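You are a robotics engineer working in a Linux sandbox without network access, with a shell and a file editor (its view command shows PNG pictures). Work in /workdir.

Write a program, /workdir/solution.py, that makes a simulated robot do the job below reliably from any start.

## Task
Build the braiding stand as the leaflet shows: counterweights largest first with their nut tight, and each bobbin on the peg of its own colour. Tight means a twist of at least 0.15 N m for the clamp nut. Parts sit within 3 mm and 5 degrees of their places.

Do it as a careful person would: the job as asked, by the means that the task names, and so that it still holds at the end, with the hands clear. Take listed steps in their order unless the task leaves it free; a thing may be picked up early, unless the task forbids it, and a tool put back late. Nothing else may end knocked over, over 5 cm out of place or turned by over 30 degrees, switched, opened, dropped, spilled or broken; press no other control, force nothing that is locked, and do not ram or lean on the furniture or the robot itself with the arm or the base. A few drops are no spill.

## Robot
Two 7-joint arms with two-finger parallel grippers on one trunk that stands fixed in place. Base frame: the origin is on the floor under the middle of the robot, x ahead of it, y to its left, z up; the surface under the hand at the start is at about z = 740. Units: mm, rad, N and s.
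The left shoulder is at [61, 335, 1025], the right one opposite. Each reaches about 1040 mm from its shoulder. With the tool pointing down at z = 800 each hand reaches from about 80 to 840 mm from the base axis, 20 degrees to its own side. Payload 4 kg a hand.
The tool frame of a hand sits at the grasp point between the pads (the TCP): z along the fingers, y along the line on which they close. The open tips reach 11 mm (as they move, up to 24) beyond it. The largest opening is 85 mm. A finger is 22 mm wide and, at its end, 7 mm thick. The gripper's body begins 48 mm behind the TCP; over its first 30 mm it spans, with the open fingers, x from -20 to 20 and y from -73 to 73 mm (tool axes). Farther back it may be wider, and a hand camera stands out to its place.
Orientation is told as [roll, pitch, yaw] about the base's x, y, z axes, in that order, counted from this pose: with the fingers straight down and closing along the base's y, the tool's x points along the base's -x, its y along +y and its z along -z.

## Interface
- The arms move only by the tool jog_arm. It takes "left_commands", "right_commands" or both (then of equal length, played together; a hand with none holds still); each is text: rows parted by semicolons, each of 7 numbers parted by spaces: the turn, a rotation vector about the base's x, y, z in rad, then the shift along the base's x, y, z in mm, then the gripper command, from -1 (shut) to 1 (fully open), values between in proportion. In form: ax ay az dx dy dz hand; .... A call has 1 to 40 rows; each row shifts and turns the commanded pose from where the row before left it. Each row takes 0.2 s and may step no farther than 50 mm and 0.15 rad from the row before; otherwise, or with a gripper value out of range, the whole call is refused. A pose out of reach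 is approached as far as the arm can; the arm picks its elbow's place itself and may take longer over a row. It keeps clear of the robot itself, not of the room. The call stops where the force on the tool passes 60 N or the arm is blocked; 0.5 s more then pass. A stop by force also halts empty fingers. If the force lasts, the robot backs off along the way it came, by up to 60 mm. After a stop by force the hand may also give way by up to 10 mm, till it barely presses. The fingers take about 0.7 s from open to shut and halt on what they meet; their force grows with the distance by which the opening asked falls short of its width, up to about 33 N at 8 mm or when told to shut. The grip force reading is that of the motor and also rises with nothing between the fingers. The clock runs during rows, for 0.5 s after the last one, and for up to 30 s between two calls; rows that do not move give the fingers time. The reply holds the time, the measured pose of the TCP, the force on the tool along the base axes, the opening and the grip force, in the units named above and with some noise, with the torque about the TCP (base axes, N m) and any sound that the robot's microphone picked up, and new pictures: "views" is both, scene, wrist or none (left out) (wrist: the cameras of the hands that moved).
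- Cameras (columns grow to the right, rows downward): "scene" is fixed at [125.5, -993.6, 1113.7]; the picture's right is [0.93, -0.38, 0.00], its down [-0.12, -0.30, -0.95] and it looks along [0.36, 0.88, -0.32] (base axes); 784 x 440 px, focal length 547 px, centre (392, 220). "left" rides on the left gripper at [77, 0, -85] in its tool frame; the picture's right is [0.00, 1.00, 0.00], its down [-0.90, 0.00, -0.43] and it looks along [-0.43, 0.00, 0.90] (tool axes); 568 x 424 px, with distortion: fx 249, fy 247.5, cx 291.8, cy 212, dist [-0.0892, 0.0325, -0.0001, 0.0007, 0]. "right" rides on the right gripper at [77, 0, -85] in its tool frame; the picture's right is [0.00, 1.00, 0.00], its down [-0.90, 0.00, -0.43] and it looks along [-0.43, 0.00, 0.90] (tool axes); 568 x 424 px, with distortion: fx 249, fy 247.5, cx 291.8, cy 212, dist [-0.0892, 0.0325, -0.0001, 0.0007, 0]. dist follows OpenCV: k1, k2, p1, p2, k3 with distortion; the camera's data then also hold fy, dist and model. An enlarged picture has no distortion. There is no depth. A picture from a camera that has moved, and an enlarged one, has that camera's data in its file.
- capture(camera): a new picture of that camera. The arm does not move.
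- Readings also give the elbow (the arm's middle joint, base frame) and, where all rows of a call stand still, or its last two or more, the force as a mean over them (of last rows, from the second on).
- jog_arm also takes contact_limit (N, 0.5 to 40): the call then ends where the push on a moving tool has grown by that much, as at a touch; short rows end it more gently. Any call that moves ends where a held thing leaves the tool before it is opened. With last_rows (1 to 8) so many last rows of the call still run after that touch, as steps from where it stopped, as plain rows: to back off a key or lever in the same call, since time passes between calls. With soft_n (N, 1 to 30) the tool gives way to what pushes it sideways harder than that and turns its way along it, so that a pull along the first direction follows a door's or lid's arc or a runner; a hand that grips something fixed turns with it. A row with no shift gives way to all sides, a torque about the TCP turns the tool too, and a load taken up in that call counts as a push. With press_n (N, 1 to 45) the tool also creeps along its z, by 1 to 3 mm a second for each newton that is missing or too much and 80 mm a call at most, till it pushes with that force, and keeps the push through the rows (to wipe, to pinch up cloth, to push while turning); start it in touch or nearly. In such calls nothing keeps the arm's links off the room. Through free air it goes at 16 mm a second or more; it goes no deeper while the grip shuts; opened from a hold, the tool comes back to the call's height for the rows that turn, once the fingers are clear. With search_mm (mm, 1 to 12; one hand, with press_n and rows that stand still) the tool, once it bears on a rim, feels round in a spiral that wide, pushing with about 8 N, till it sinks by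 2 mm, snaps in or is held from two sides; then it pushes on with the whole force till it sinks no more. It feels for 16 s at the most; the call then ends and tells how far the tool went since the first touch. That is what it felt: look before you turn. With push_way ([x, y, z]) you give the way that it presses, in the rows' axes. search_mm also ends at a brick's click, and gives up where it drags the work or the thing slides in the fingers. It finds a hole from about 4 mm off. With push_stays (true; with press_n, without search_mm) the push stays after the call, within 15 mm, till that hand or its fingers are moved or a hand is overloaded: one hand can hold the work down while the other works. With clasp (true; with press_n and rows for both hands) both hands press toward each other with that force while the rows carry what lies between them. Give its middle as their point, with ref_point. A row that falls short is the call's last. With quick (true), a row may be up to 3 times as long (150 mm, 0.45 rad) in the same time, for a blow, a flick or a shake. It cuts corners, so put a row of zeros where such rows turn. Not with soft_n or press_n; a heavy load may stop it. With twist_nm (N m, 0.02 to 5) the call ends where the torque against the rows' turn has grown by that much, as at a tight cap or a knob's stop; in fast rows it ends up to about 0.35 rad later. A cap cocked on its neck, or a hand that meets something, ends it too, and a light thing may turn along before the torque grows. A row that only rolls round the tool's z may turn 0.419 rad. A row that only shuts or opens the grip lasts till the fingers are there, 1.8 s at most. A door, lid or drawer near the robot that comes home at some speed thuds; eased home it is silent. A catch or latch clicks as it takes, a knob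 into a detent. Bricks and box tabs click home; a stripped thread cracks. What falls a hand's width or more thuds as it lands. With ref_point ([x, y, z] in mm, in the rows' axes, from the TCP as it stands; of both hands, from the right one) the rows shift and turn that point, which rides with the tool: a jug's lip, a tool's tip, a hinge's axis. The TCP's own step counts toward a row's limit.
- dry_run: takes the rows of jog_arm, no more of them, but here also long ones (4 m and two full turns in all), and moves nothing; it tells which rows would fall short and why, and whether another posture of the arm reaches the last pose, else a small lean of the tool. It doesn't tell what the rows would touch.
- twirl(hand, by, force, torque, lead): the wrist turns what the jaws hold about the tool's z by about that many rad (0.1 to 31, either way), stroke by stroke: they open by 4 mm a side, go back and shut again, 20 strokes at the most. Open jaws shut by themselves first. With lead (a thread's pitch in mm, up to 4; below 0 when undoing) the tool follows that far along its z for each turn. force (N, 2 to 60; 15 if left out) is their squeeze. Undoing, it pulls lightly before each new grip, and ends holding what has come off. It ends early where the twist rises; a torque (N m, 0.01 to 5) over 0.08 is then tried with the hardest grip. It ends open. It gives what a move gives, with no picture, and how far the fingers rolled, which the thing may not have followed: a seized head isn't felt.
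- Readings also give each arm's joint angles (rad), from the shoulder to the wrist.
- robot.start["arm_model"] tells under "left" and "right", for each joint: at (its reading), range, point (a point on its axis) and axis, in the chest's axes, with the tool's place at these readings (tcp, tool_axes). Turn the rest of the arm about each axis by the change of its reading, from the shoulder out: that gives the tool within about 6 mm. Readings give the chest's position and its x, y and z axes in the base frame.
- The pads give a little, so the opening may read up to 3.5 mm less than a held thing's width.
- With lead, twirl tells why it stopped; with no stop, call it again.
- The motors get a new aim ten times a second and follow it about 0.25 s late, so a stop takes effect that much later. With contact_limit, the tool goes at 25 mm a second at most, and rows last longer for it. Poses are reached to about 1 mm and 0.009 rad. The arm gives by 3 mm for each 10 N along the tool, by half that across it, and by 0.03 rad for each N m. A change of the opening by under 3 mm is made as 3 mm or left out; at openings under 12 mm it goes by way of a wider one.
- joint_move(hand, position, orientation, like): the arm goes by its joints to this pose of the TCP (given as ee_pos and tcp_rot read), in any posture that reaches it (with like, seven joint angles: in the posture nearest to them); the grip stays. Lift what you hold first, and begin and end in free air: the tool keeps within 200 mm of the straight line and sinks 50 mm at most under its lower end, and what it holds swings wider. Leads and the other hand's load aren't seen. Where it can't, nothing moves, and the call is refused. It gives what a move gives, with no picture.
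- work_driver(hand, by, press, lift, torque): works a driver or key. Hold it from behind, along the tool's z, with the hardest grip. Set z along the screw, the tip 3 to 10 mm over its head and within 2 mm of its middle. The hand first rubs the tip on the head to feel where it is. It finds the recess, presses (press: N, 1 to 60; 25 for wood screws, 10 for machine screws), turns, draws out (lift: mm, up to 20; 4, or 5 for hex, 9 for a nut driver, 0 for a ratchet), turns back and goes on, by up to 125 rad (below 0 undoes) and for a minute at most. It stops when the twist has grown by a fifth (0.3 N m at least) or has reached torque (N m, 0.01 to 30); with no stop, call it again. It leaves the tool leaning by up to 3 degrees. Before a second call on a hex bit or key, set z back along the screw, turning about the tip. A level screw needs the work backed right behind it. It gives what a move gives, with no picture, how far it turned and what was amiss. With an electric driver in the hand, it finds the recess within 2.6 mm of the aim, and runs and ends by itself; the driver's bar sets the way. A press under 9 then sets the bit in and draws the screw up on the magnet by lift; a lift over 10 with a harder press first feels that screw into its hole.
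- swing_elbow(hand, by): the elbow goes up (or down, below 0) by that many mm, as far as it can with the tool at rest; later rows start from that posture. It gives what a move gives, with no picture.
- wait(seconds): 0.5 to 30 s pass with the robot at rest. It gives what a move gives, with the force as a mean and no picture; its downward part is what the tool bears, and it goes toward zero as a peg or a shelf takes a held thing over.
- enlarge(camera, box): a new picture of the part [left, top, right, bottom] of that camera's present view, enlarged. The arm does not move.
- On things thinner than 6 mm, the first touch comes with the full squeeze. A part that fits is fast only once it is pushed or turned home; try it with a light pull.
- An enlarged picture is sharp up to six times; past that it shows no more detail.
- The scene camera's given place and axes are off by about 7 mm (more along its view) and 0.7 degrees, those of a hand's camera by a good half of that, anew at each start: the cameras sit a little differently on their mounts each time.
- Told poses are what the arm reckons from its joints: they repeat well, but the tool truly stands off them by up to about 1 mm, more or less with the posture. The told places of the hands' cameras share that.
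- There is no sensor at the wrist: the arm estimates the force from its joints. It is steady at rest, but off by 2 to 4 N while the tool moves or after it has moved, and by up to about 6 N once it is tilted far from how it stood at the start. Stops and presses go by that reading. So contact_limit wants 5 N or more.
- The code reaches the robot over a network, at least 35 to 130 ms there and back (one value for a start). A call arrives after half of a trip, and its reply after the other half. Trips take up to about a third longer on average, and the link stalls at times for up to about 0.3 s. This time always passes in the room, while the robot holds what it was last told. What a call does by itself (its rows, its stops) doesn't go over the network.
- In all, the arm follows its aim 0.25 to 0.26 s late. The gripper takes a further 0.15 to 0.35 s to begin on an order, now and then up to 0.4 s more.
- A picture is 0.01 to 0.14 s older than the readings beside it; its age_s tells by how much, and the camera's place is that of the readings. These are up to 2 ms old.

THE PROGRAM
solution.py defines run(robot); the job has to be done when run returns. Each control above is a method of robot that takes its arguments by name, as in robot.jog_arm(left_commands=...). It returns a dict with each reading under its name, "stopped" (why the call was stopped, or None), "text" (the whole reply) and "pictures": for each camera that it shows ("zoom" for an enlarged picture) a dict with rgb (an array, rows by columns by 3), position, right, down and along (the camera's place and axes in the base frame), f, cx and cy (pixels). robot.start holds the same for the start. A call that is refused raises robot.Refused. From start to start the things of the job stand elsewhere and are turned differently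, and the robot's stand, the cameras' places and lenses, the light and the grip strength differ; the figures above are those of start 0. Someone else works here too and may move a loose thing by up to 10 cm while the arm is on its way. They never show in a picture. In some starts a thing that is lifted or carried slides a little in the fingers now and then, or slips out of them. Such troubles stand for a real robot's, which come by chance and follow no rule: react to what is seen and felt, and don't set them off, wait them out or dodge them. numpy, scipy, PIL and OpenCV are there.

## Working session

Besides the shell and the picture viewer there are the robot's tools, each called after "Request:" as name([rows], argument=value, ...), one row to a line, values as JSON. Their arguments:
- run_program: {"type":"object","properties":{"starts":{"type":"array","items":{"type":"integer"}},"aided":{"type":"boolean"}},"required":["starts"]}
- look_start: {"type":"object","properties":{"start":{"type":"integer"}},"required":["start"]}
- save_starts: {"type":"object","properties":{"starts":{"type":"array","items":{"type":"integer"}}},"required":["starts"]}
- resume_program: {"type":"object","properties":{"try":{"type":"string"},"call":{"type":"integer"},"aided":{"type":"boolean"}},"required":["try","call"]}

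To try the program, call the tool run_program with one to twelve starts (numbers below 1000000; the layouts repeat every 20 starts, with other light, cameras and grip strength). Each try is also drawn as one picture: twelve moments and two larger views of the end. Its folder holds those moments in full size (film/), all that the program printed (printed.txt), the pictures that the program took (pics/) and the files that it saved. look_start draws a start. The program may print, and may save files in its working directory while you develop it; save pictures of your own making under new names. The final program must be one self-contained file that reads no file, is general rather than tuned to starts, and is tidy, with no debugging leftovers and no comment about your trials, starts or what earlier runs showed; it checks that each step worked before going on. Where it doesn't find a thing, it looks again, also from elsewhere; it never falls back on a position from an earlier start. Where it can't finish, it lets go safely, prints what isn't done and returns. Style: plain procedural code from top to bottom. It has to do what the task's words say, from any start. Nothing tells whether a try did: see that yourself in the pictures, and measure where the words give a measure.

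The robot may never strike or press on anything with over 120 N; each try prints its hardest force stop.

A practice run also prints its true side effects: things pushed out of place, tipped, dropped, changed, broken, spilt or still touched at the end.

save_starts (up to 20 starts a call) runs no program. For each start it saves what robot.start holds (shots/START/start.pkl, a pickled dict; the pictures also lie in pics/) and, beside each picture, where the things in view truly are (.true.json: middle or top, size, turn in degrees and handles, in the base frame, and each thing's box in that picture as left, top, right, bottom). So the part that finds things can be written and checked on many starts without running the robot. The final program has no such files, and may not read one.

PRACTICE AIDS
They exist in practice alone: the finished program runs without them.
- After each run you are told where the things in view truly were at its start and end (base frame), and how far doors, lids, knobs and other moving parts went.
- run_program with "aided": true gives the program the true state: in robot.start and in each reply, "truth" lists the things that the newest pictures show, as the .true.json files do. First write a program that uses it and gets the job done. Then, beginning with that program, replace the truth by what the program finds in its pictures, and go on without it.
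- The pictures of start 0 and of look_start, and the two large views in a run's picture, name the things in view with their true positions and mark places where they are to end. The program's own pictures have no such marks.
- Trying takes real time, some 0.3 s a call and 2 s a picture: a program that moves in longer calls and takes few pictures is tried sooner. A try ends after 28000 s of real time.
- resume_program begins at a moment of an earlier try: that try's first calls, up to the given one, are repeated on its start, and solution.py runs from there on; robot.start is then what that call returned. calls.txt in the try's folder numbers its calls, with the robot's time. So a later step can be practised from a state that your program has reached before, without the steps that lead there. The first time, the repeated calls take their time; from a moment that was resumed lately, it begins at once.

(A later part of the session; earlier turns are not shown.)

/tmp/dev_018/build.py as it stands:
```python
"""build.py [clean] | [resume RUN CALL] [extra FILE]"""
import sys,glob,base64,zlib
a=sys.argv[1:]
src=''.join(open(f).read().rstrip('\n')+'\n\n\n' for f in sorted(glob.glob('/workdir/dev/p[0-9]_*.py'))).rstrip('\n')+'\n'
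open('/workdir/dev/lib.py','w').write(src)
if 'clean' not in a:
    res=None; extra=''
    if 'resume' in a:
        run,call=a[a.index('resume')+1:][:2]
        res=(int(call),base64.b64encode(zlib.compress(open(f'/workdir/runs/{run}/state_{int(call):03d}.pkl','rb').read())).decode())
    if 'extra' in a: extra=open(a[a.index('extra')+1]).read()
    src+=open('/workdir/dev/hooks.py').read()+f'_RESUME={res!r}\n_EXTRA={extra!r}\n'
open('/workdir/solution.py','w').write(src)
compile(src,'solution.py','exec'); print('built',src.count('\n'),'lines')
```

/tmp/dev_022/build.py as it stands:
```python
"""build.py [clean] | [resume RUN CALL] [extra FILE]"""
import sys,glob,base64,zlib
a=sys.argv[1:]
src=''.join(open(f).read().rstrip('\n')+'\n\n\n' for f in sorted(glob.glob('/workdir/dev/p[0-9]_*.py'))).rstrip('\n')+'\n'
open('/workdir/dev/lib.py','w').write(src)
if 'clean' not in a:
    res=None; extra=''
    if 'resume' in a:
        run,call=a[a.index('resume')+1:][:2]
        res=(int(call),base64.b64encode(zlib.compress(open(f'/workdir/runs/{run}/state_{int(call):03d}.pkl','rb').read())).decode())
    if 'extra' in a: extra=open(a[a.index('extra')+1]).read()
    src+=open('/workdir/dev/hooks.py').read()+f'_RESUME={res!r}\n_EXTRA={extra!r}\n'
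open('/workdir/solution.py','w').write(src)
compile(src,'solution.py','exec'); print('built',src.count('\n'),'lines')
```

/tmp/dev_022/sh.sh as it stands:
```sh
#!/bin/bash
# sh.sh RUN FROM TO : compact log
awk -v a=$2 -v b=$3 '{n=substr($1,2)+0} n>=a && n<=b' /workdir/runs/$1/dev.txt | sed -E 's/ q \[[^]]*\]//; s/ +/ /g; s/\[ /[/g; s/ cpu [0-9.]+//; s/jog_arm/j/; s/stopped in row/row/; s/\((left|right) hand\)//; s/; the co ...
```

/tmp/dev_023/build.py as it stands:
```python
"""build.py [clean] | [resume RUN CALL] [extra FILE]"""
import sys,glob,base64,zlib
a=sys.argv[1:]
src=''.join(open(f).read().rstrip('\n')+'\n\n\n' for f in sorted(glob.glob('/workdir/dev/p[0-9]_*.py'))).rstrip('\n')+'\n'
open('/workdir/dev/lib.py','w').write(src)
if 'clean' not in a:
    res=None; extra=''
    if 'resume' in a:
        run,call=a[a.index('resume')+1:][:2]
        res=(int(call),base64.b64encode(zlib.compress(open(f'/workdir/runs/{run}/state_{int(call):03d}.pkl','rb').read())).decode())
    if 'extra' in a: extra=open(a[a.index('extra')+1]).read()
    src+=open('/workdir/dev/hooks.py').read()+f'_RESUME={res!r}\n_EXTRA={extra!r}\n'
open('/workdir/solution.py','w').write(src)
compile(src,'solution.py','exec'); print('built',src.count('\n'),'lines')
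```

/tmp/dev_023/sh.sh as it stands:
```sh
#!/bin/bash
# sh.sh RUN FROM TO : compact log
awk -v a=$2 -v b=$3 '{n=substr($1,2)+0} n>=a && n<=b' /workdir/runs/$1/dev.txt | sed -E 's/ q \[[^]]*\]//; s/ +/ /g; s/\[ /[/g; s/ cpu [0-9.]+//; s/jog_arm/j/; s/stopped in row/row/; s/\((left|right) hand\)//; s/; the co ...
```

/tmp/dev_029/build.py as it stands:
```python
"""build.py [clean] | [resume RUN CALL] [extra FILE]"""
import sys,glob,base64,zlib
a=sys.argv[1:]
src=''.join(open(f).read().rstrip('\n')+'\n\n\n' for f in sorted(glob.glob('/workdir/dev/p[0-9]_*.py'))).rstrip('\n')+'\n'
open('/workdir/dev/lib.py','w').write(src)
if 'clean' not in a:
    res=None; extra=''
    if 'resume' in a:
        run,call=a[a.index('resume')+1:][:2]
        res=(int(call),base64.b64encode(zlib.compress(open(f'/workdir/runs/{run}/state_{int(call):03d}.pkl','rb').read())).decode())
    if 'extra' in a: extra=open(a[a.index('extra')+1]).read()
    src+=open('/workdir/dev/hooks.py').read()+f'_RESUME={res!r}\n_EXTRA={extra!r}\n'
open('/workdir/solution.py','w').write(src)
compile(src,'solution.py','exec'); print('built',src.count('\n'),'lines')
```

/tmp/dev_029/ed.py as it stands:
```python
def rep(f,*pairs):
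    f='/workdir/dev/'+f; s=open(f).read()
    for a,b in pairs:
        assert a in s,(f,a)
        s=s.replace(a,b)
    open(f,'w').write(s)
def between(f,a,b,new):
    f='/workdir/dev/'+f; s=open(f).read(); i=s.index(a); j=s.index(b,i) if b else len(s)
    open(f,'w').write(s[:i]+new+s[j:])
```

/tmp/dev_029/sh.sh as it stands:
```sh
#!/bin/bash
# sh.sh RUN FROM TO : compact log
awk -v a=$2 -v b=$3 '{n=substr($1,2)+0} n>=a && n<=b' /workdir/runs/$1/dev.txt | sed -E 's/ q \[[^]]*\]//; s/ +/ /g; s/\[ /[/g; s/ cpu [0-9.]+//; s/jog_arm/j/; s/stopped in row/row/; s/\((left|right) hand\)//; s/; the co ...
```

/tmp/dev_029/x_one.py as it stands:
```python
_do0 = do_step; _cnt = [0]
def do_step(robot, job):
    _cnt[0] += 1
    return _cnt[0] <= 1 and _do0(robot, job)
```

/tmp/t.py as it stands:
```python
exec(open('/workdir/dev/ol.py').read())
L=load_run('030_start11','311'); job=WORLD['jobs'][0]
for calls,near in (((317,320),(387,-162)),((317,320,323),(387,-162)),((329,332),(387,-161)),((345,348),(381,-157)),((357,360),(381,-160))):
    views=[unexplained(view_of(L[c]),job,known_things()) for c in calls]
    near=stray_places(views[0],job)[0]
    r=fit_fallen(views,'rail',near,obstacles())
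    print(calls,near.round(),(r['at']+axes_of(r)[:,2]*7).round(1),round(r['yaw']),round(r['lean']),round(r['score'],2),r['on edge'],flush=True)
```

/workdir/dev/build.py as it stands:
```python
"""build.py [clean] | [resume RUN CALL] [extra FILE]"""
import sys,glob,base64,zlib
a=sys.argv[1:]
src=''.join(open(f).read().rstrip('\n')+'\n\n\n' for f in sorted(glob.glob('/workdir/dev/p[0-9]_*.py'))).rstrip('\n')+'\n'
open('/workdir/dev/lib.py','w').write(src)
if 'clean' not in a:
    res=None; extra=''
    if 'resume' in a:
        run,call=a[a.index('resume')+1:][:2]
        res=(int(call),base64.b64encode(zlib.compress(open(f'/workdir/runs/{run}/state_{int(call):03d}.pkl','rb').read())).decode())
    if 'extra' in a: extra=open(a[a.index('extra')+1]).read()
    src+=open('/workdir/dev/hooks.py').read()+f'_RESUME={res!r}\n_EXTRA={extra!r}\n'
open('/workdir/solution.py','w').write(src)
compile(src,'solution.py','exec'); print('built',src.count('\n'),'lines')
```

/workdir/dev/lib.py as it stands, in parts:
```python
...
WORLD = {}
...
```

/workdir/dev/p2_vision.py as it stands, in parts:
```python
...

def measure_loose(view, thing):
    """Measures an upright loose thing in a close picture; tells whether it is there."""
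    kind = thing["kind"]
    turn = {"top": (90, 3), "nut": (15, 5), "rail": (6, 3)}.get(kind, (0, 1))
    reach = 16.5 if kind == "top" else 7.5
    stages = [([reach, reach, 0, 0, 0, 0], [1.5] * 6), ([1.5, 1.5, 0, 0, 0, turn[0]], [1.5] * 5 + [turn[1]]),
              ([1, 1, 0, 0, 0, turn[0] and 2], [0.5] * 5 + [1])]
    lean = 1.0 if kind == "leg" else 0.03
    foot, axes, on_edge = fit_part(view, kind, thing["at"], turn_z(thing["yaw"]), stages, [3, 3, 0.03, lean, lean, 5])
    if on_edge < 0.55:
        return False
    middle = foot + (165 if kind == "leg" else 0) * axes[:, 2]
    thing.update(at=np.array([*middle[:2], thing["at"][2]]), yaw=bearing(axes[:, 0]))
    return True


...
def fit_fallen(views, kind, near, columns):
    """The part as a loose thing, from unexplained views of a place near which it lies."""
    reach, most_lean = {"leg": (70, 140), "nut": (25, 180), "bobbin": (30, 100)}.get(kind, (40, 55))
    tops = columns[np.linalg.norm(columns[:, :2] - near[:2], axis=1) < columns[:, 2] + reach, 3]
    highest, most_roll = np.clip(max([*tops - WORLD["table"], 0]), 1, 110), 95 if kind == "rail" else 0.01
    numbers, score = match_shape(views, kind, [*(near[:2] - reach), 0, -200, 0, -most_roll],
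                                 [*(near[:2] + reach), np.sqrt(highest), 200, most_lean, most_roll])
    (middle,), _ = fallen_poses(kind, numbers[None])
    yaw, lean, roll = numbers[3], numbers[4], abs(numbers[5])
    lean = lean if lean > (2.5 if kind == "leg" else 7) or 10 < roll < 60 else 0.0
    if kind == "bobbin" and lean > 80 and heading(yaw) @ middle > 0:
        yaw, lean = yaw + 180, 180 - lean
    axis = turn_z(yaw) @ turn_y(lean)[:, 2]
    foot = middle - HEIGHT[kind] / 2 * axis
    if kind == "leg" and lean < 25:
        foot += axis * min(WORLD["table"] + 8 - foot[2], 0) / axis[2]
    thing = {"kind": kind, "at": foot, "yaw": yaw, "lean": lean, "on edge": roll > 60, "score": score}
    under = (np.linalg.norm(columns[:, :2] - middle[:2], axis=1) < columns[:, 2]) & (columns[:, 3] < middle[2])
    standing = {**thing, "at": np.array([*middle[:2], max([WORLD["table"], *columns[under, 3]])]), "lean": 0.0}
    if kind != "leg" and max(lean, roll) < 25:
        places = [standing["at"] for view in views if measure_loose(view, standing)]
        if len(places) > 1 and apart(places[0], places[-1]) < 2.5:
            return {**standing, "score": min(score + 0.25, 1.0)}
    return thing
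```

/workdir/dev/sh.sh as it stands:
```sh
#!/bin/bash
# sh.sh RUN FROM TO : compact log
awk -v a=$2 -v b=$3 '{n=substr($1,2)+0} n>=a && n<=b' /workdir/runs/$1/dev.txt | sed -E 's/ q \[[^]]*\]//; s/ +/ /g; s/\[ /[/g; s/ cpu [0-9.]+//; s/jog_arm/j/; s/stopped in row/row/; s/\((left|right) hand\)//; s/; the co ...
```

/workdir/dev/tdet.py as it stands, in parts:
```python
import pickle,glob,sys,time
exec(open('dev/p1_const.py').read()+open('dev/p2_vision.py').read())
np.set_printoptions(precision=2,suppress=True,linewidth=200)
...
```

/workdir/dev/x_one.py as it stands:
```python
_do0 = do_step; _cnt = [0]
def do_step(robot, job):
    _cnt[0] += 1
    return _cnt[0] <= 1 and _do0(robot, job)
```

View /tmp/a.png

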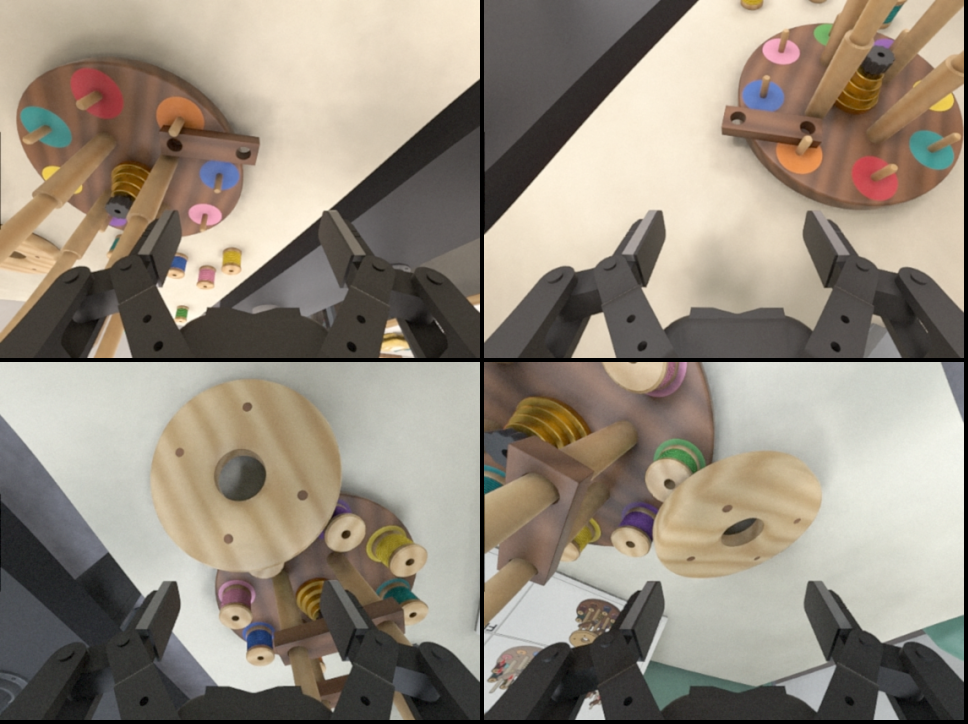

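```bash
cd /workdir; grep -H "FALLEN rail" runs/02*/dev.txt | grep TRUE | cut -c1-170 | head -20; cat > /tmp/e.py <<'EOF'
exec(open('/workdir/dev/ed.py').read())
rep('p2_vision.py',("""def measure_loose(view, thing):""","""def measure_loose(view, thing, reach=7.5):"""),
("""    reach = 16.5 if kind == "top" else 7.5
""","""    reach = 16.5 if kind == "top" else reach
"""),
("""    if kind != "leg" and max(lean, roll) < 25:
        places = [standing["at"] for view in views if measure_loose(view, standing)]
""","""    if kind == "rail" or kind != "leg" and lean < 25:
        places = [standing["at"] for view in views if measure_loose(view, standing, 16.5 if kind == "rail" else 7.5)]
"""),
("""standing = {**thing, "at": np.array([*middle[:2], max([WORLD["table"], *columns[under, 3]])]), "lean": 0.0}""",
"""level = max([WORLD["table"], *columns[under, 3]])
    standing = {**thing, "at": np.array([*middle[:2], level]), "lean": 0.0, "on edge": False}"""))
EOF
python3 /tmp/e.py; python3 dev/build.py;  python3 /tmp/t.py
```

```text
runs/021_start0/dev.txt:[233 t546] FALLEN rail mid [ 425.7 -313.3  751.3] yaw 168 lean 0 score 0.55 cpu 0.8 TRUE d [ 5.3 -3.7  1.7] leg rail tilt 90
runs/021_start0/dev.txt:[236 t551] FALLEN rail mid [ 434.6 -314.2  753.1] yaw 166 lean 0 score 0.37 cpu 1.4 TRUE d [-3.6 -2.8 -0.1] leg rail tilt 90
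runs/021_start0/dev.txt:[245 t570] FALLEN rail mid [ 433.3 -315.2  747. ] yaw 166 lean 0 score 0.38 cpu 1.0 TRUE d [-2.3 -1.8  6. ] leg rail tilt 90
runs/021_start0/dev.txt:[248 t579] FALLEN rail mid [ 429.9 -315.9  753.6] yaw -191 lean 0 score 0.45 cpu 1.2 TRUE d [ 1.1 -1.1 -0.6] leg rail tilt 90
runs/021_start0/dev.txt:[263 t606] FALLEN rail mid [ 431.6 -320.5  747. ] yaw -195 lean 0 score 0.38 cpu 1.0 TRUE d [-0.6  3.5  6. ] leg rail tilt 90
runs/021_start0/dev.txt:[266 t611] FALLEN rail mid [ 429.9 -316.3  753.8] yaw -198 lean 0 score 0.44 cpu 1.5 TRUE d [ 1.1 -0.7 -0.8] leg rail tilt 90
runs/021_start0/dev.txt:[278 t636] FALLEN rail mid [ 431.1 -318.6  747. ] yaw -15 lean 0 score 0.36 cpu 0.9 TRUE d [-0.1  1.6  6. ] leg rail tilt 90
runs/021_start0/dev.txt:[281 t640] FALLEN rail mid [ 429.7 -316.5  754.1] yaw -199 lean 0 score 0.43 cpu 1.2 TRUE d [ 1.3 -0.5 -1.1] leg rail tilt 90
runs/021_start0/dev.txt:[293 t662] FALLEN rail mid [ 432.7 -318.7  747. ] yaw -15 lean 0 score 0.36 cpu 1.1 TRUE d [-1.7  1.7  6. ] leg rail tilt 90
runs/021_start0/dev.txt:[296 t667] FALLEN rail mid [ 432.1 -316.1  753.1] yaw -198 lean 0 score 0.45 cpu 1.4 TRUE d [-1.1 -0.9 -0.1] leg rail tilt 90
runs/021_start0/dev.txt:[372 t824] FALLEN rail mid [ 425.8 -313.5  751.2] yaw 169 lean 0 score 0.45 cpu 1.0 TRUE d [ 5.2 -3.5  1.8] leg rail tilt 90
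runs/021_start0/dev.txt:[375 t829] FALLEN rail mid [ 433.3 -315.   747. ] yaw -12 lean 0 score 0.35 cpu 1.5 TRUE d [-2.3 -2.   6. ] leg rail tilt 90
runs/022_start13/dev.txt:[407 t767] FALLEN rail mid [ 440.6 -173.8  752.7] yaw -3 lean 1 score 0.90 cpu 1.0 TRUE d [-0.6 -0.2 -0.7] leg rail tilt 26
built 2150 lines
(317, 320) [ 387. -162.  755.] [ 419.1 -142.9  771.3] -161 0 0.93 False
(317, 320, 323) [ 387. -162.  755.] [ 419.3 -142.9  771.3] -161 0 0.83 False
(329, 332) [ 387. -161.  755.] [ 419.2 -143.   771.3] -161 0 0.86 False
(345, 348) [ 381. -157.  755.] [ 419.2 -142.6  771.3] -161 0 1.0 False
(357, 360) [ 382. -160.  755.] [ 418.6 -143.6  771.3] -161 0 1.0 False
```

```bash
cd /workdir; python3 dev/tfall.py 021_start0 022_start13 | grep rail; ls runs/021_start0/state_2*; ls runs/030_start14/state_5*; python3 dev/build.py resume 030_start14 504 extra dev/x_one.py
```

```text
_start0 233 rail old yaw 168 lean 0 score 0.55 | yaw 169 lean 8 (90) score 0.47 [ -3.4  -1.6 -14.1] EDGE 1s
_start0 236 rail old yaw 166 lean 0 score 0.37 | yaw -15 lean 0 (90) score 0.56 [-1.3 -0.5 -0.5] EDGE 1s
_start0 245 rail old yaw 166 lean 0 score 0.38 | yaw -12 lean 0 (90) score 0.54 [-2.4  0.7 -4.2] EDGE 1s
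_start0 248 rail old yaw -191 lean 0 score 0.45 | yaw -14 lean 0 (90) score 0.90 [ 1.9 -1.2 -0.1] EDGE 1s
_start0 263 rail old yaw -195 lean 0 score 0.38 | yaw -15 lean 0 (90) score 0.94 [-0.3 -0.7 -1.1] EDGE 1s
_start0 266 rail old yaw -198 lean 0 score 0.44 | yaw -15 lean 0 (90) score 0.92 [-0.4 -0.2 -0.5] EDGE 1s
_start0 278 rail old yaw -15 lean 0 score 0.36 | yaw -15 lean 0 (90) score 0.92 [-1.  -0.7 -2.4] EDGE 1s
_start0 281 rail old yaw -199 lean 0 score 0.43 | yaw -14 lean 0 (90) score 0.91 [ 0.1 -0.5 -0.6] EDGE 1s
_start0 293 rail old yaw -15 lean 0 score 0.36 | yaw -15 lean 0 (90) score 0.93 [-1.6 -0.7 -1.8] EDGE 1s
_start0 296 rail old yaw -198 lean 0 score 0.45 | yaw -15 lean 0 (90) score 0.92 [-0.2 -0.5 -0.4] EDGE 1s
start13 407 rail old yaw -3 lean 1 score 0.90 | yaw -3 lean 2 (26) score 0.90 [-0.6 -0.2 -1.3]  1s
runs/021_start0/state_206.pkl
runs/021_start0/state_221.pkl
runs/030_start14/state_504.pkl
runs/030_start14/state_529.pkl
runs/030_start14/state_553.pkl
runs/030_start14/state_575.pkl
runs/030_start14/state_599.pkl
built 2150 lines
```

Request:
resume_program(try="030_start14", call=504, aided=true)

```text
start 14: the program ran to its end; ended at 1406 s after 94 calls; force stops 0; side effects: none; picture: runs/031_start14/film.png
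truly, at the start (base frame, mm): round stand base middle [540.0, 15.0, 776.0], turned -90.0 degrees; largest counterweight middle [554.0, -372.0, 744.0], turned 108.0 degrees; large counterweight middle [569.0, -231.0, 744.0], turned 87.0 degrees; small counterweight middle [404.0, -389.0, 744.0], turned -161.0 degrees; smallest counterweight middle [468.0, -314.0, 744.0], turned -177.0 degrees; stand leg middle [645.0, -205.0, 835.0], turned -86.0 degrees; stand leg middle [649.0, -259.0, 835.0], turned -86.0 degrees; stand leg middle [653.0, -313.0, 835.0], turned -86.0 degrees; stand leg middle [656.0, -367.0, 835.0], turned -86.0 degrees; leg rail middle [442.0, -206.0, 747.0], turned -8.0 degrees; leg rail middle [365.0, -117.0, 747.0], turned -168.0 degrees; weighted bobbin middle [507.0, 402.0, 759.0], turned -90.0 degrees; weighted bobbin middle [346.0, 241.0, 759.0], turned -57.0 degrees; weighted bobbin middle [392.0, 382.0, 759.0], turned -3.0 degrees; weighted bobbin middle [354.0, 464.0, 759.0], turned 31.0 degrees; weighted bobbin middle [503.0, 529.0, 759.0], turned -3.0 degrees
truly, at the end (base frame, mm): round stand base middle [540.0, 15.0, 776.0], turned -90.0 degrees; largest counterweight middle [539.0, 15.0, 768.0], turned 108.0 degrees; large counterweight middle [539.0, 15.0, 777.0], turned 88.0 degrees; small counterweight middle [539.0, 15.0, 786.0], turned -161.0 degrees; smallest counterweight middle [539.0, 15.0, 795.0], turned -178.0 degrees; stand leg middle [573.0, -27.0, 840.0], turned -86.0 degrees; stand leg middle [506.0, 57.0, 840.0], turned -86.0 degrees; stand leg middle [506.0, -27.0, 840.0], turned -85.0 degrees; leg rail middle [539.0, -27.0, 856.0], turned -90.0 degrees; weighted bobbin middle [577.0, -76.0, 783.0],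 turned -35.0 degrees; weighted bobbin middle [631.0, -22.0, 783.0], turned 10.0 degrees; weighted bobbin middle [630.0, 52.0, 783.0], turned -43.0 degrees; weighted bobbin middle [577.0, 105.0, 783.0], turned 92.0 degrees; weighted bobbin middle [502.0, 105.0, 783.0], turned 109.0 degrees; weighted bobbin middle [449.0, 52.0, 783.0], turned -30.0 degrees; weighted bobbin middle [449.0, -22.0, 783.0], turned -134.0 degrees
top: the fingers do not get down round the top
top: the fingers do not get down round the top
The braiding stand is built.
```

```bash
cd /workdir; dev/sh.sh 031_start14 504 600 170 | grep -E "FALLEN|plan|held|lowered|PRINT|cl'|fit top"
```

```text
[507] plan top left 0 [0. -49.5 20.9] [501.4 220.7 760.9 190. 0. ] [531.5 64.1 938.9 190. 0. ] cost 8
[510] fit top foot [491.6 177.3 740. ] d [17.2 -8.4 -0. ] rot [-0. 0. 1.] edge 0.33
[516] fit top foot [500.7 184.3 740. ] d [9.7 -7.5 0. ] rot [-0. -0. -77.9] edge 0.36
[516] fit top foot [515.2 188.4 740. ] d [5.3 9.3 0. ] rot [0. 0. -77.2] edge 0.38
[516] FALLEN top mid [511.5 178.4 779.9] yaw 82 lean 20 score 0.96
[516] plan top left -20.40297894974968 [-2.4 49.5 17.5] [462.5 185.5 786.8 81.7 0. ] [469. -211.7 757.5 10. -20.4] cost 22 RELAY
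[521] j l 13 {'cl': 10} [464.1 186. 816.5] F [2.9 1. 3.1] gap 75.2 row 10 : TOUCH
[521] PRINT top: the fingers do not get down round the top
[526] fit top foot [542. 14.5 918. ] d [-0.7 -1.9 0. ] rot [0. -0. 0.4] edge 0.35
[529] plan top left 0 [0. -49.5 20.9] [561.3 190.3 760.9 95. 0. ] [589.4 19.6 938.9 95. 0. ] cost 7
[532] fit top foot [501.1 198.3 740. ] d [13.2 9.8 0. ] rot [0. 0. -75.1] edge 0.24
[538] fit top foot [511.5 191.6 740. ] d [9.9 4.9 -0. ] rot [0. 0. -77.9] edge 0.32
[538] fit top foot [496.4 178.4 740. ] d [13.8 -9.3 0. ] rot [-0. -0. -78.2] edge 0.32
[538] FALLEN top mid [512.9 180.6 780.5] yaw 84 lean 22 score 0.98
[538] plan top left 7.012206155907585 [0.8 -49.5 17.8] [463.9 187.6 787.2 263.9 -15. ] [466.4 -212.4 757.8 195. 7. ] cost 21 RELAY
[543] j l 14 {'cl': 10} [465.5 187.5 812.7] F [2.3 4. 2.7] gap 75.2 row 11 : TOUCH
[543] PRINT top: the fingers do not get down round the top
[548] fit top foot [542.2 16.4 918. ] d [-2.1 1.1 -0. ] rot [0. 0. 0.1] edge 0.29
[551] plan top left 0 [0. 49.5 20.9] [556.7 163.4 760.9 260. 0. ] [588.8 6.7 938.9 260. 0. ] cost 6
[554] fit top foot [493.6 177.4 740. ] d [-2.7 -15.1 -0. ] rot [0. -0. 2.7] edge 0.26
[560] fit top foot [512.7 163.1 740. ] d [14. 9.1 -0. ] rot [0. -0. -3.2] edge 0.33
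[560] fit top foot [509.8 193.7 740. ] d [9.5 10.7 0. ] rot [-0. -0. 78.9] edge 0.30
[560] FALLEN top mid [509.3 179.4 783.8] yaw 104 lean 23 score 0.91
[560] plan top left -22.654272286021047 [-2.7 -49.5 17.4] [557.3 191.2 790.7 103.8 0. ] [453.8 -217.9 757.4 215. -22.7] cost 23 RELAY
[565] j l 14 {'cl': 10} [557.1 191.6 789.7] F [1.4 1.4 2.2] gap 75.2 
[570] fit top foot [477.2 -264.3 776.9] d [2.7 1.8 -0.9] rot [0.6 0.8 -0.3] edge 0.34
[570] fit top foot [469.4 -267.6 767.1] d [-0. 0.1 -0.6] rot [0.5 -0.2 0.7] edge 0.24
[570] fit top foot [472.7 -264.5 767.8] d [-0.6 -0.6 0.2] rot [-0.3 -0.1 0.9] edge 0.23
[570] fit top foot [462. -274.1 765. ] d [2. 1.2 -1.4] rot [-0.4 -2.6 0.5] edge 0.23
[570] fit top foot [472. -265.3 781.9] d [-1.3 -0.4 -1.3] rot [-0.3 2.2 0.3] edge 0.23
[570] fit top foot [474.2 -264.2 780.2] d [-0.5 -0. 0.2] rot [-0.4 1. -0. ] edge 0.36
[570] fit top foot [474.3 -263.9 779.9] d [0.1 -0.2 0.7] rot [-0.6 -1.4 -0.3] edge 0.35
[570] fit top foot [468.7 -268.4 786. ] d [0.4 0.3 0.8] rot [0.5 1.6 0.6] edge 0.34
[570] fit top foot [470.7 -267.9 786. ] d [0.2 1.1 0.3] rot [-0.3 -0.7 -0.5] edge 0.36
[570] fit top foot [469.1 -267.3 759.2] d [2.7 -0.4 -1.1] rot [-0.2 -2. -0. ] edge 0.46
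[570] fit top foot [481.8 -258.5 769.1] d [0.8 -0.3 -0.2] rot [-0.5 -0.5 0. ] edge 0.31
[570] fit top foot [475. -263.8 764.6] d [-0.4 0.2 0.2] rot [-0.3 0.6 -1.2] edge 0.34
[570] held False lean 0.4
[573] j l 4 {'cl': 7} [453. -217.8 768.5] F [1.9 2.2 -0.7] gap 62.9 row 3 : TOUCH
[575] plan top right 0 [0. 49.5 20.9] [488.8 -308.1 760.9 190.2 0. ] [519.2 -29.6 938.9 155. 0. ] cost 10
[580] fit top foot [478.5 -260.9 740. ] d [3.6 0.3 0. ] rot [0. -0. 88.9] edge 0.94
[582] j r 8 {'cl': 10} [490.6 -309.1 761.2] F [1.5 0.1 0.4] gap 74.9 
[583] fit top foot [478.8 -261.1 740. ] d [-0.2 -0. -0. ] rot [0. -0. -0.4] edge 0.92
[583] fit top foot [478.7 -261.1 739.9] d [0. -0. -0.1] rot [0.1 0. 0. ] edge 0.95
[587] fit top foot [539.1 14.8 956.2] d [0.1 -0.1 0. ] rot [-0.1 -0.2 0. ] edge 0.99
[587] held True lean 0.2
[594] j r 9 {'cl': 7} [586.6 -1.6 939.6] F [0.8 0.1 -1. ] gap 60.8 row 9 : TOUCH
[594] lowered, left 0.4 foot off [-0.2 -0.1 0.4]
[596] fit top foot [539.9 15.7 918. ] d [-0.3 -0.3 -0. ] rot [-0. 0. 0.1] edge 0.95
[598] PRINT The braiding stand is built.
```

```bash
cd /workdir; sed -n 140,450p dev/p2_vision.py
```

```text
    placed = placed or (lambda numbers, view: view)
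    numbers = guess.copy()

    def misses(trial):
        return np.concatenate([((project(placed(trial, view), outline(trial, view)[0]) - found) * normals).sum(1)[ok]
                               for view, (found, normals, ok, _) in zip(views, seen)])

    def costs(trial):
        scaled = misses(trial) / max(0.4, span / 5)
        return np.r_[np.sign(scaled) * np.sqrt(np.log1p(scaled ** 2)), 3 * (trial - guess) / spread]

    for span in spans:
        seen = [edges_near(placed(numbers, view), outline(numbers, view), span) for view in views]
        numbers = least_squares(costs, numbers, x_scale=np.minimum(spread, 1), max_nfev=25).x
    in_sight = np.concatenate([s[3] for s in seen])
    on_edge = (abs(misses(numbers)) < max(0.9, spans[-1] / 3)).sum()
    return numbers, on_edge / max(in_sight.sum(), 1), in_sight.mean()


# ---------------------------------------------------------------- finding things
def with_grid(view):
    """A copy of the view with a level grid over the part of the table that it shows, and the leaflet hidden."""
    view = copy_of(view)
    if WORLD["leaflet"] is not None:
        corners = [(s * LEAFLET_HALF_WIDTH, v) for s in (-1, 1) for v in np.linspace(0, LEAFLET_LENGTH, 12)]
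        points = leaflet_points(WORLD["leaflet"], corners)
        points = points[(points - view["origin"]) @ view["axes"][:, 2] > 30]
        if len(points) > 2:
            hide(view, points, 0)
    view["grid"] = np.stack(np.meshgrid(np.arange(120, 1000, 20.0), np.arange(-820, 900, 20.0), indexing="ij"), -1)
    shown = view["grid"][sample(view["free"], grid_pixels(view, 20)) > 0]
    shown = shown if len(shown) else view["origin"][None, :2]
    spans = [np.arange(low - 50, high + 50, GRID) for low, high in zip(shown.min(0), shown.max(0))]
    view["grid"] = np.stack(np.meshgrid(*spans, indexing="ij"), -1)
    return view


def grid_pixels(view, height):
    cells = np.dstack([view["grid"], np.full(view["grid"].shape[:2], WORLD["table"] + height)])
    pixels, rays = project(view, cells).astype(np.float32), cells - view["origin"]
    pixels[np.linalg.norm(rays, axis=2) > np.minimum(-2.0 * rays[..., 2], 750)] = -10
    return pixels


def plan_pixels(view, height):
    """Where the cells of the grid, at this height over the table, lie in the picture."""
    if ("plan", height) not in view:
        view["plan", height] = grid_pixels(view, height)
    return view["plan", height]


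def plan_share(view, name, height, stencil, least_seen=0.6):
    """At each cell: the share of a material under a stencil laid there."""
    pixels, stencil = plan_pixels(view, height), stencil.astype(np.float32) / stencil.sum()
    seen = cv2.filter2D(sample(view["free"], pixels), -1, stencil, borderType=cv2.BORDER_CONSTANT)
    share = cv2.filter2D(sample(material(view, name), pixels), -1, stencil, borderType=cv2.BORDER_CONSTANT)
    return np.clip(share / np.maximum(seen, least_seen), 0, 1)


def ring(inner, outer):
    steps = GRID * np.arange(-int(outer / GRID), int(outer / GRID) + 1)
    radius = np.hypot(steps[:, None], steps[None, :])
    return (radius >= inner) & (radius <= outer)


def peaks(view, score, least, spacing, most=12):
    score, found = score.copy(), []
    while len(found) < most and score.max() > least:
        i, j = np.unravel_index(score.argmax(), score.shape)
        found.append((np.array([*view["grid"][i, j], WORLD["table"]]), float(score[i, j])))
        cv2.circle(score, (int(j), int(i)), int(spacing / GRID), 0.0, -1)
    return found


def base_outline(pose, colours=tuple(PATCHES), holes=tuple(LEG_PLACES)):
    parts = [circle([*peg_place(colour), 0.3], PATCH_RADIUS, 36) for colour in colours]
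    points, tangents = joined(parts + [circle([*place, 0.0], 6.0, 16) for place in holes])
    axes = turn_z(pose[3])
    return pose[:3] + points @ axes.T, tangents @ axes.T


def find_base(views):
    """The base's pose from its ring of coloured patches, or None."""
    deck, spots = WORLD["table"] + BASE_HEIGHT, []
    for view in map(with_grid, views):
        for colour in PATCHES:
            score = plan_share(view, colour, BASE_HEIGHT, ring(0, 21), 0.8)
            spots += [(colour, place[:2]) for place, _ in peaks(view, score, 0.3, 40, 3)]
    best, best_count = None, 2
    for colour, place in spots:
        for yaw in np.arange(0, 360, 3.0):
            axes = turn_z(yaw)[:2, :2]
            middle = place - axes @ peg_place(colour)
            misses = [(c, apart(middle + axes @ peg_place(c), p)) for c, p in spots]
            count = sum(max([1 - miss / 30 for c, miss in misses if c == name and miss < 20], default=0)
                        for name in PATCHES)
            if count > best_count:
                best, best_count = np.array([*middle, deck, wrap(yaw)]), count
    return best


def leaflet_points(pose, places):
    """Places on the leaflet (across, up the sheet) for poses (x, y, yaw) of the middle of its lower edge."""
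    pose, places, lean = np.asarray(pose, float)[..., None, :], np.asarray(places, float), np.radians(LEAFLET_LEAN)
    back, across, yaw = places[:, 1] * np.cos(lean), places[:, 0], np.radians(pose[..., 2])
    x = pose[..., 0] + back * np.cos(yaw) - across * np.sin(yaw)
    y = pose[..., 1] + back * np.sin(yaw) + across * np.cos(yaw)
    return np.stack([x, y, np.broadcast_to(WORLD["table"] + 3 + places[:, 1] * np.sin(lean), x.shape)], -1)


def find_leaflet(views):
    """The leaflet's pose from the pattern of its drawings and blanks, or None."""
    def spots(discs):
        return [(u + r * du, v + r * dv) for u, v, r in discs for du, dv in ((1, 0), (-1, 0), (0, 1), (0, -1))]

    def scores(poses):
        sums = np.zeros((2, 2, len(poses)))
        for view in views:
            r, b, v = np.moveaxis(tint(view), 2, 0)
            paper = ramp(v, -0.6, -0.4) * ramp(abs(r), 0.1, 0.05) * ramp(b, -0.05, 0.0) * view["free"]
            ink = ramp(r, 0.04, 0.1) * ramp(v, -0.1, -0.3) * view["free"]
            for row, (image, discs) in enumerate(((ink, LEAFLET_DRAWINGS), (paper, LEAFLET_BLANKS))):
                pixels = project(view, leaflet_points(poses, spots(discs)))
                sums[row] += [sample(image.astype(np.float32), pixels).sum(1), sample(view["free"], pixels).sum(1)]
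        return np.prod(sums[:, 0] / (sums[:, 1] + 12), axis=0)

    pose, score = best_pose(scores, [WORLD["base"][0] + 230, WORLD["base"][1], 0],
                            [([130, 240, 36], [10, 15, 6]), ([12, 15, 6], [3, 3, 1.5])])
    return pose if score > 0.25 else None


def find_table_edge(views):
    """How far ahead of the robot the table begins."""
    xs = np.arange(100, WORLD["base"][0], 5.0)
    strips = np.array([[(x, y, WORLD["table"]) for y in range(-400, 401, 20)] for x in xs])
    shares, seen = np.moveaxis([share_at(view, "table", strips) for view in views], 1, 0)
    return min([*xs[(shares * seen).sum(0) > 0.4 * seen.sum(0) + 0.01], WORLD["base"][0] - BASE_RADIUS])


def thread_votes(view, foot):
    """How much of each thread colour shows on the side of a bobbin that stands here."""
    toward = bearing(view["origin"] - foot)
    side = np.vstack([circle(foot + z * UP, 16.5, 9, toward - 50, toward + 50)[0] for z in range(7, 30, 3)])
    rays = view["origin"] - side
    at_flange = side + rays * ((foot[2] + 33 - side[:, 2]) / rays[:, 2])[:, None]
    side = side[np.linalg.norm(at_flange[:, :2] - foot[:2], axis=1) > 18.5]
    if len(side) == 0:
        return dict.fromkeys(THREADS, 0.0)
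    pixels = project(view, side)
    votes = thread_shares(sample(tint(view), pixels)) * sample(view["free"], pixels)[:, None]
    return dict(zip(THREADS, votes.sum(0)))


def find_round_parts(view):
    found = []
    for kind in WEIGHTS:
        r, h = RADIUS[kind], HEIGHT[kind] - 2
        score = plan_share(view, "brass", h, ring(r - 7, r - 1)) * plan_share(view, "brass", h, ring(5, r))
        score *= (1 - plan_share(view, "brass", h, ring(r + 2, r + 6))) ** 2
        score *= ramp(plan_share(view, "table", h, ring(r + 5, r + 13)), 0.15, 0.6)
        found += [{"kind": kind, "at": at, "score": s} for at, s in peaks(view, score, 0.4, 40, 4)]
    h = HEIGHT["nut"] - 3
    score = plan_share(view, "black", h, ring(0, 11)) * (1 - plan_share(view, "black", h, ring(18, 26))) ** 2
    score *= ramp(plan_share(view, "table", h, ring(19, 28)), 0.3, 0.75)
    found += [{"kind": "nut", "at": at, "score": s} for at, s in peaks(view, score, 0.5, 40, 2)]
    h = HEIGHT["top"]
    score = plan_share(view, "wood", h, ring(26, 72)) * (1 - plan_share(view, "wood", h, ring(87, 100)))
    score *= (1 - 0.7 * plan_share(view, "wood", h, ring(0, 16))) * (1 - plan_share(view, "walnut", h, ring(26, 72)))
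    found += [{"kind": "top", "at": at, "score": s} for at, s in peaks(view, score, 0.55, 100, 1)]
    h = HEIGHT["bobbin"]
    light = sample(tint(view)[..., 2].copy(), plan_pixels(view, h))
    hole, face = [cv2.filter2D(light, -1, (k / k.sum()).astype(np.float32)) for k in (ring(0, 2.9), ring(7, 15))]
    score = plan_share(view, "wood", h, ring(7, 15), 0.9) * ramp(face - hole, 0.1, 0.7)
    score *= (1 - plan_share(view, "wood", h, ring(22, 30))) * ramp(plan_share(view, "table", h, ring(22, 34)), 0, 0.3)
    return found + [{"kind": "bobbin", "at": at, "score": s} for at, s in peaks(view, score, 0.4, 30)]


def patch(x_from, x_to, y_from, y_to, z, spacing):
    """Points that fill a level rectangle."""
    return np.array([(x, y, z) for x in np.linspace(x_from, x_to, 2 + int((x_to - x_from) / spacing))
                     for y in np.linspace(y_from, y_to, 2 + int((y_to - y_from) / spacing))])


def placed_at(poses, points):
    """Points given in a thing's own axes, for each of its poses (x, y, yaw) on the table."""
    poses = np.asarray(poses, float)[..., None, :]
    c, s = np.cos(np.radians(poses[..., 2])), np.sin(np.radians(poses[..., 2]))
    x, y = poses[..., 0] + c * points[:, 0] - s * points[:, 1], poses[..., 1] + s * points[:, 0] + c * points[:, 1]
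    return np.stack([x, y, np.broadcast_to(WORLD["table"] + points[:, 2], x.shape)], -1)


def best_pose(merit, guess, stages):
    """The pose with the highest merit on ever finer lattices round the guess, and that merit."""
    for reach, step in stages:
        axes = [centre + np.arange(-r, r + 0.01, s) for centre, r, s in zip(guess, reach, step)]
        poses = np.stack(np.meshgrid(*axes), -1).reshape(-1, len(guess))
        merits = merit(poses)
        guess = poses[merits.argmax()]
    return guess, float(merits.max())


def rail_merit(view, poses):
    def share(name, *rectangles):
        points = np.vstack([patch(*rectangle, 11, 9) for rectangle in rectangles])
        value, seen = share_at(view, name, placed_at(poses, points))
        return value * ramp(seen, 0.3, 0.7)

    sides = [share("table", (-40, 40, y, y + 5)) for y in (-26, 21)]
    ends = [share("table", (x, x + 5, -10, 10)) for x in (-59, 54)]
    body = share("walnut", (-20, 20, -10, 10), (-45, 45, -11, -10), (-45, 45, 10, 11))
    return body * np.sqrt(sides[0] * sides[1]) * (0.5 + 0.25 * (ends[0] + ends[1]))


def slot_points(slot):
    return np.array([(RACK_PITCH * (slot - 1.5), 0, z) for z in range(30, 185, 15)])


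def rack_merit(view, poses):
    def share(name, points):
        value, seen = share_at(view, name, placed_at(poses, points))
        return value * ramp(seen, 0.2, 0.6)

    rims = np.vstack([patch(-102, 102, y, y + 6, RACK_HEIGHT, 14) for y in (-22, 16)])
    sides = [share("table", patch(-100, 100, y, y + 4, 8, 20)) for y in (-44, 40)]
    legs = np.sort([share("wood", slot_points(slot)) for slot in range(4)], axis=0)
    count = max(1, sum(job["kind"] == "leg" for job in WORLD["jobs"]))
    return np.sqrt(share("slate", rims) * np.sqrt(sides[0] * sides[1])) * legs[-count:].mean(0)


def find_bars(view):
    found = []
    for kind, name, height, radius, merit, reach in (("rail", "walnut", 11, 11, rail_merit, 24),
                                                     ("rack", "slate", RACK_HEIGHT, 22, rack_merit, 84)):
        score = plan_share(view, name, height, ring(0, radius))
        score *= ramp(plan_share(view, "table", height, ring(2 * radius, 3 * radius)), 0.2, 0.55)
        for at, _ in peaks(view, score, 0.4, 2 * reach + 20, 6):
            starts = [[*(at + along * heading(yaw) + across * heading(yaw + 90))[:2], yaw] for yaw in range(0, 180, 6)
                      for along in np.linspace(-reach, reach, 15) for across in (-radius / 3, 0, radius / 3)]
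            pose, s = best_pose(lambda poses: merit(view, poses), starts[merit(view, starts).argmax()],
                                [([8, 8, 6], [2, 2, 2])])
            if s > 0.45:
                found.append({"kind": kind, "at": np.array([*pose[:2], WORLD["table"]]), "yaw": pose[2], "score": s})
    return found


def find_parts(view):
    """The loose parts that a wide picture shows on the table, best first."""
    view, found = with_grid(view), []
    for part in sorted(find_round_parts(view) + find_bars(view), key=lambda part: -part["score"]):
        on_table = apart(part["at"], WORLD["base"]) > BASE_RADIUS + 5 and part["at"][0] > WORLD["edge"]
        if on_table and all(apart(part["at"], other["at"]) > 22 for other in found):
            found.append({"yaw": 0.0, "lean": 0.0, **part})
    for rack in [part for part in found if part["kind"] == "rack"][:1]:
        for slot in range(4):
            points = placed_at([*rack["at"][:2], rack["yaw"]], slot_points(slot))
            wood, seen = share_at(view, "wood", points)
            if wood > 0.55 and seen > 0.5:
                foot = np.array([*points[0, :2], WORLD["table"] + RACK_HEIGHT - TENON])
                found.append({"kind": "leg", "at": foot, "yaw": 0.0, "lean": 0.0, "score": rack["score"]})
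    return found


# ---------------------------------------------------------------- measuring things closely
def barrel(eye, radius, low, high, count):
    """The two sides of an upright cylinder as the eye sees them, and the near part of its lower rim."""
    toward, half = bearing(eye), np.degrees(np.arccos(min(radius / np.hypot(*eye[:2]), 0.98)))
    feet = [radius * heading(toward + side * half) for side in (-1, 1)]
    sides = [segment(foot + low * UP, foot + high * UP, count) for foot in feet]
    return sides + [circle(low * UP, radius, int(radius), toward - half, toward + half)]


def part_outline(kind, eye):
    """The edges of a part that an eye above it sees, all in the part's own axes."""
    r, h, away = RADIUS[kind], HEIGHT[kind], bearing(eye) + 180
    if kind == "leg":
        return joined([circle((h - 2) * UP, 7, 12, away - 90, away + 90), circle(h * UP, 5, 10, away + 90, away + 270),
                       circle(LEG_SHOULDER * UP, r, 14, away + 70, away + 290)]
                      + barrel(eye, 6.8, LEG_SHOULDER, h - 2, 16)[:2] + barrel(eye, 9.7, TENON, LEG_SHOULDER, 16))
    if kind == "rail":
        corners = np.array([(47, r, h), (-47, r, h), (-47, -r, h), (47, -r, h)])
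        sides = [segment(corners[k - 1], corners[k], 24 if k % 2 else 8) for k in range(4)]
        return joined(sides + [circle([x, 0, h], 7.75, 20) for x in (-33, 33)])
    if kind == "top":
        dots = [circle([*place, h + 0.4], 3.9, 18) for place in LEG_PLACES]
        return joined([circle(20.7 * UP, 77.8, 48), circle(15.2 * UP, 21.9, 30)] + dots)
    if kind == "bobbin":
        rims = [barrel(eye, r, level, h, 1)[2] for level in (1, 32.5)]
        return joined([circle((h - 1.3) * UP, r, 40), circle(h * UP, 4.4, 20)] + rims + barrel(eye, 17.3, 8.2, 30, 5))
    if kind == "nut":
        a = np.radians(np.arange(0, 360, 5.0))
        rim = (11.9 + 0.6 * np.cos(12 * a))[:, None] * np.c_[np.cos(a), np.sin(a), 0 * a]
        along, near = np.roll(rim, -1, 0) - np.roll(rim, 1, 0), np.argsort(-rim @ eye)[:30]
        levels = np.where(np.isin(np.arange(len(rim)), near), 6, h)[:, None]
        upper = h if np.hypot(*eye[:2]) > 0.3 * abs(eye[2]) else 6
        return joined([(rim + levels * UP, along), (rim[near] + upper * UP, along[near]), circle(h * UP, 3.1, 16)])
    return joined([circle(h * UP, r - 0.45, 48), circle(h * UP, 3.3, 16)] + barrel(eye, r - 0.2, 0.3, h, 1))


def edge_strength(view, points, tangents):
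    """For each of many outlines, how strong the picture's edges along it are."""
    if "slopes" not in view:
        soft = cv2.GaussianBlur(view["image"], (0, 0), 0.8)
        view["slopes"] = [cv2.Sobel(soft, -1, *order, scale=1 / 8) for order in ((1, 0), (0, 1))]
    pixels = project(view, points)
    along = project(view, points + 0.05 * tangents) - pixels
    along /= np.maximum(np.linalg.norm(along, axis=-1, keepdims=True), 1e-9)
    slope = sample(view["slopes"][1], pixels) * along[..., :1] - sample(view["slopes"][0], pixels) * along[..., 1:]
    free = sample(view["free"], pixels)
    return (np.tanh(np.linalg.norm(slope, axis=-1) / 12) * free).sum(-1) / (free.sum(-1) + 0.2 * free.shape[-1])
```

```bash
cd /workdir; sed -n 112,152p dev/p5_skills.py
```

```text
# ---------------------------------------------------------------- the part in the fingers
def held_part(hand):
    position, axes = tool_now(hand)
    held = ARM[hand]["held"]
    return held["kind"], position + axes @ held["foot"], axes @ held["axes"]


def fit_held(view, foot, axes, stages=(([0] * 6, [1] * 6),), free=True):
    """Fits the held part's outline in a picture; the guess and the result are in the tool's frame."""
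    held, (position, tool) = ARM[view["hand"]]["held"], view["tool"]
    kind, give = held["kind"], 5 if free else 0.03
    spread = [5, 2, give, give, give, 3] if kind == "top" else [5, 1, give, 0.1, give, 1 if kind == "rail" else 10]
    stages = [([0] * 5 + [15], [1] * 5 + [3])] * (kind == "nut") + list(stages)
    foot, axes, on_edge = fit_part(view, kind, position + tool @ foot, tool @ axes, stages, spread, held["height"])
    return (foot - position) @ tool, tool.T @ axes, on_edge


def learn_grip(view):
    """Notes where the part sits in the fingers, and how it looks there, while it still stands where it stood."""
    held = ARM[view["hand"]]["held"]
    turn = {"top": 4.5, "rail": 3}.get(held["kind"], 0)
    stages = [([3, 0, 0, 0, 0, turn], [0.5] * 5 + [1.5])]
    foot, axes, on_edge = fit_held(view, held["foot"], held["axes"], stages, False)
    if on_edge > 0.45:
        held.update(foot=foot, axes=axes)
    held["looks"] = fit_held(view, held["foot"], held["axes"])


def looks_the_same(view):
    """Whether the held part shows in a picture as it did before."""
    held = ARM[view["hand"]]["held"]
    if held["looks"] is None:
        return False
    before, now = held["looks"], fit_held(view, *held["looks"][:2])
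    turn = np.degrees(Rotation.from_matrix(now[1] @ before[1].T).as_rotvec())
    first, second = [foot + held["height"] * axes[:, 2] - CAMERA_AT for foot, axes, _ in (before, now)]
    across = np.linalg.norm(np.cross(second, first)) / np.linalg.norm(first)
    return now[2] > before[2] - 0.2 and across < 0.6 and abs(turn[1]) < (1.2 if held["kind"] == "leg" else 3)


def slid_pose(view, swings):
```

```bash
cd /workdir; cp -r dev /tmp/dev_031; python3 dev/build.py clean; awk 'length>120' solution.py | wc -l; python3 -m pyflakes solution.py 2>&1 | head
```

```text
built 2049 lines
0
python3.13: No module named pyflakes
```

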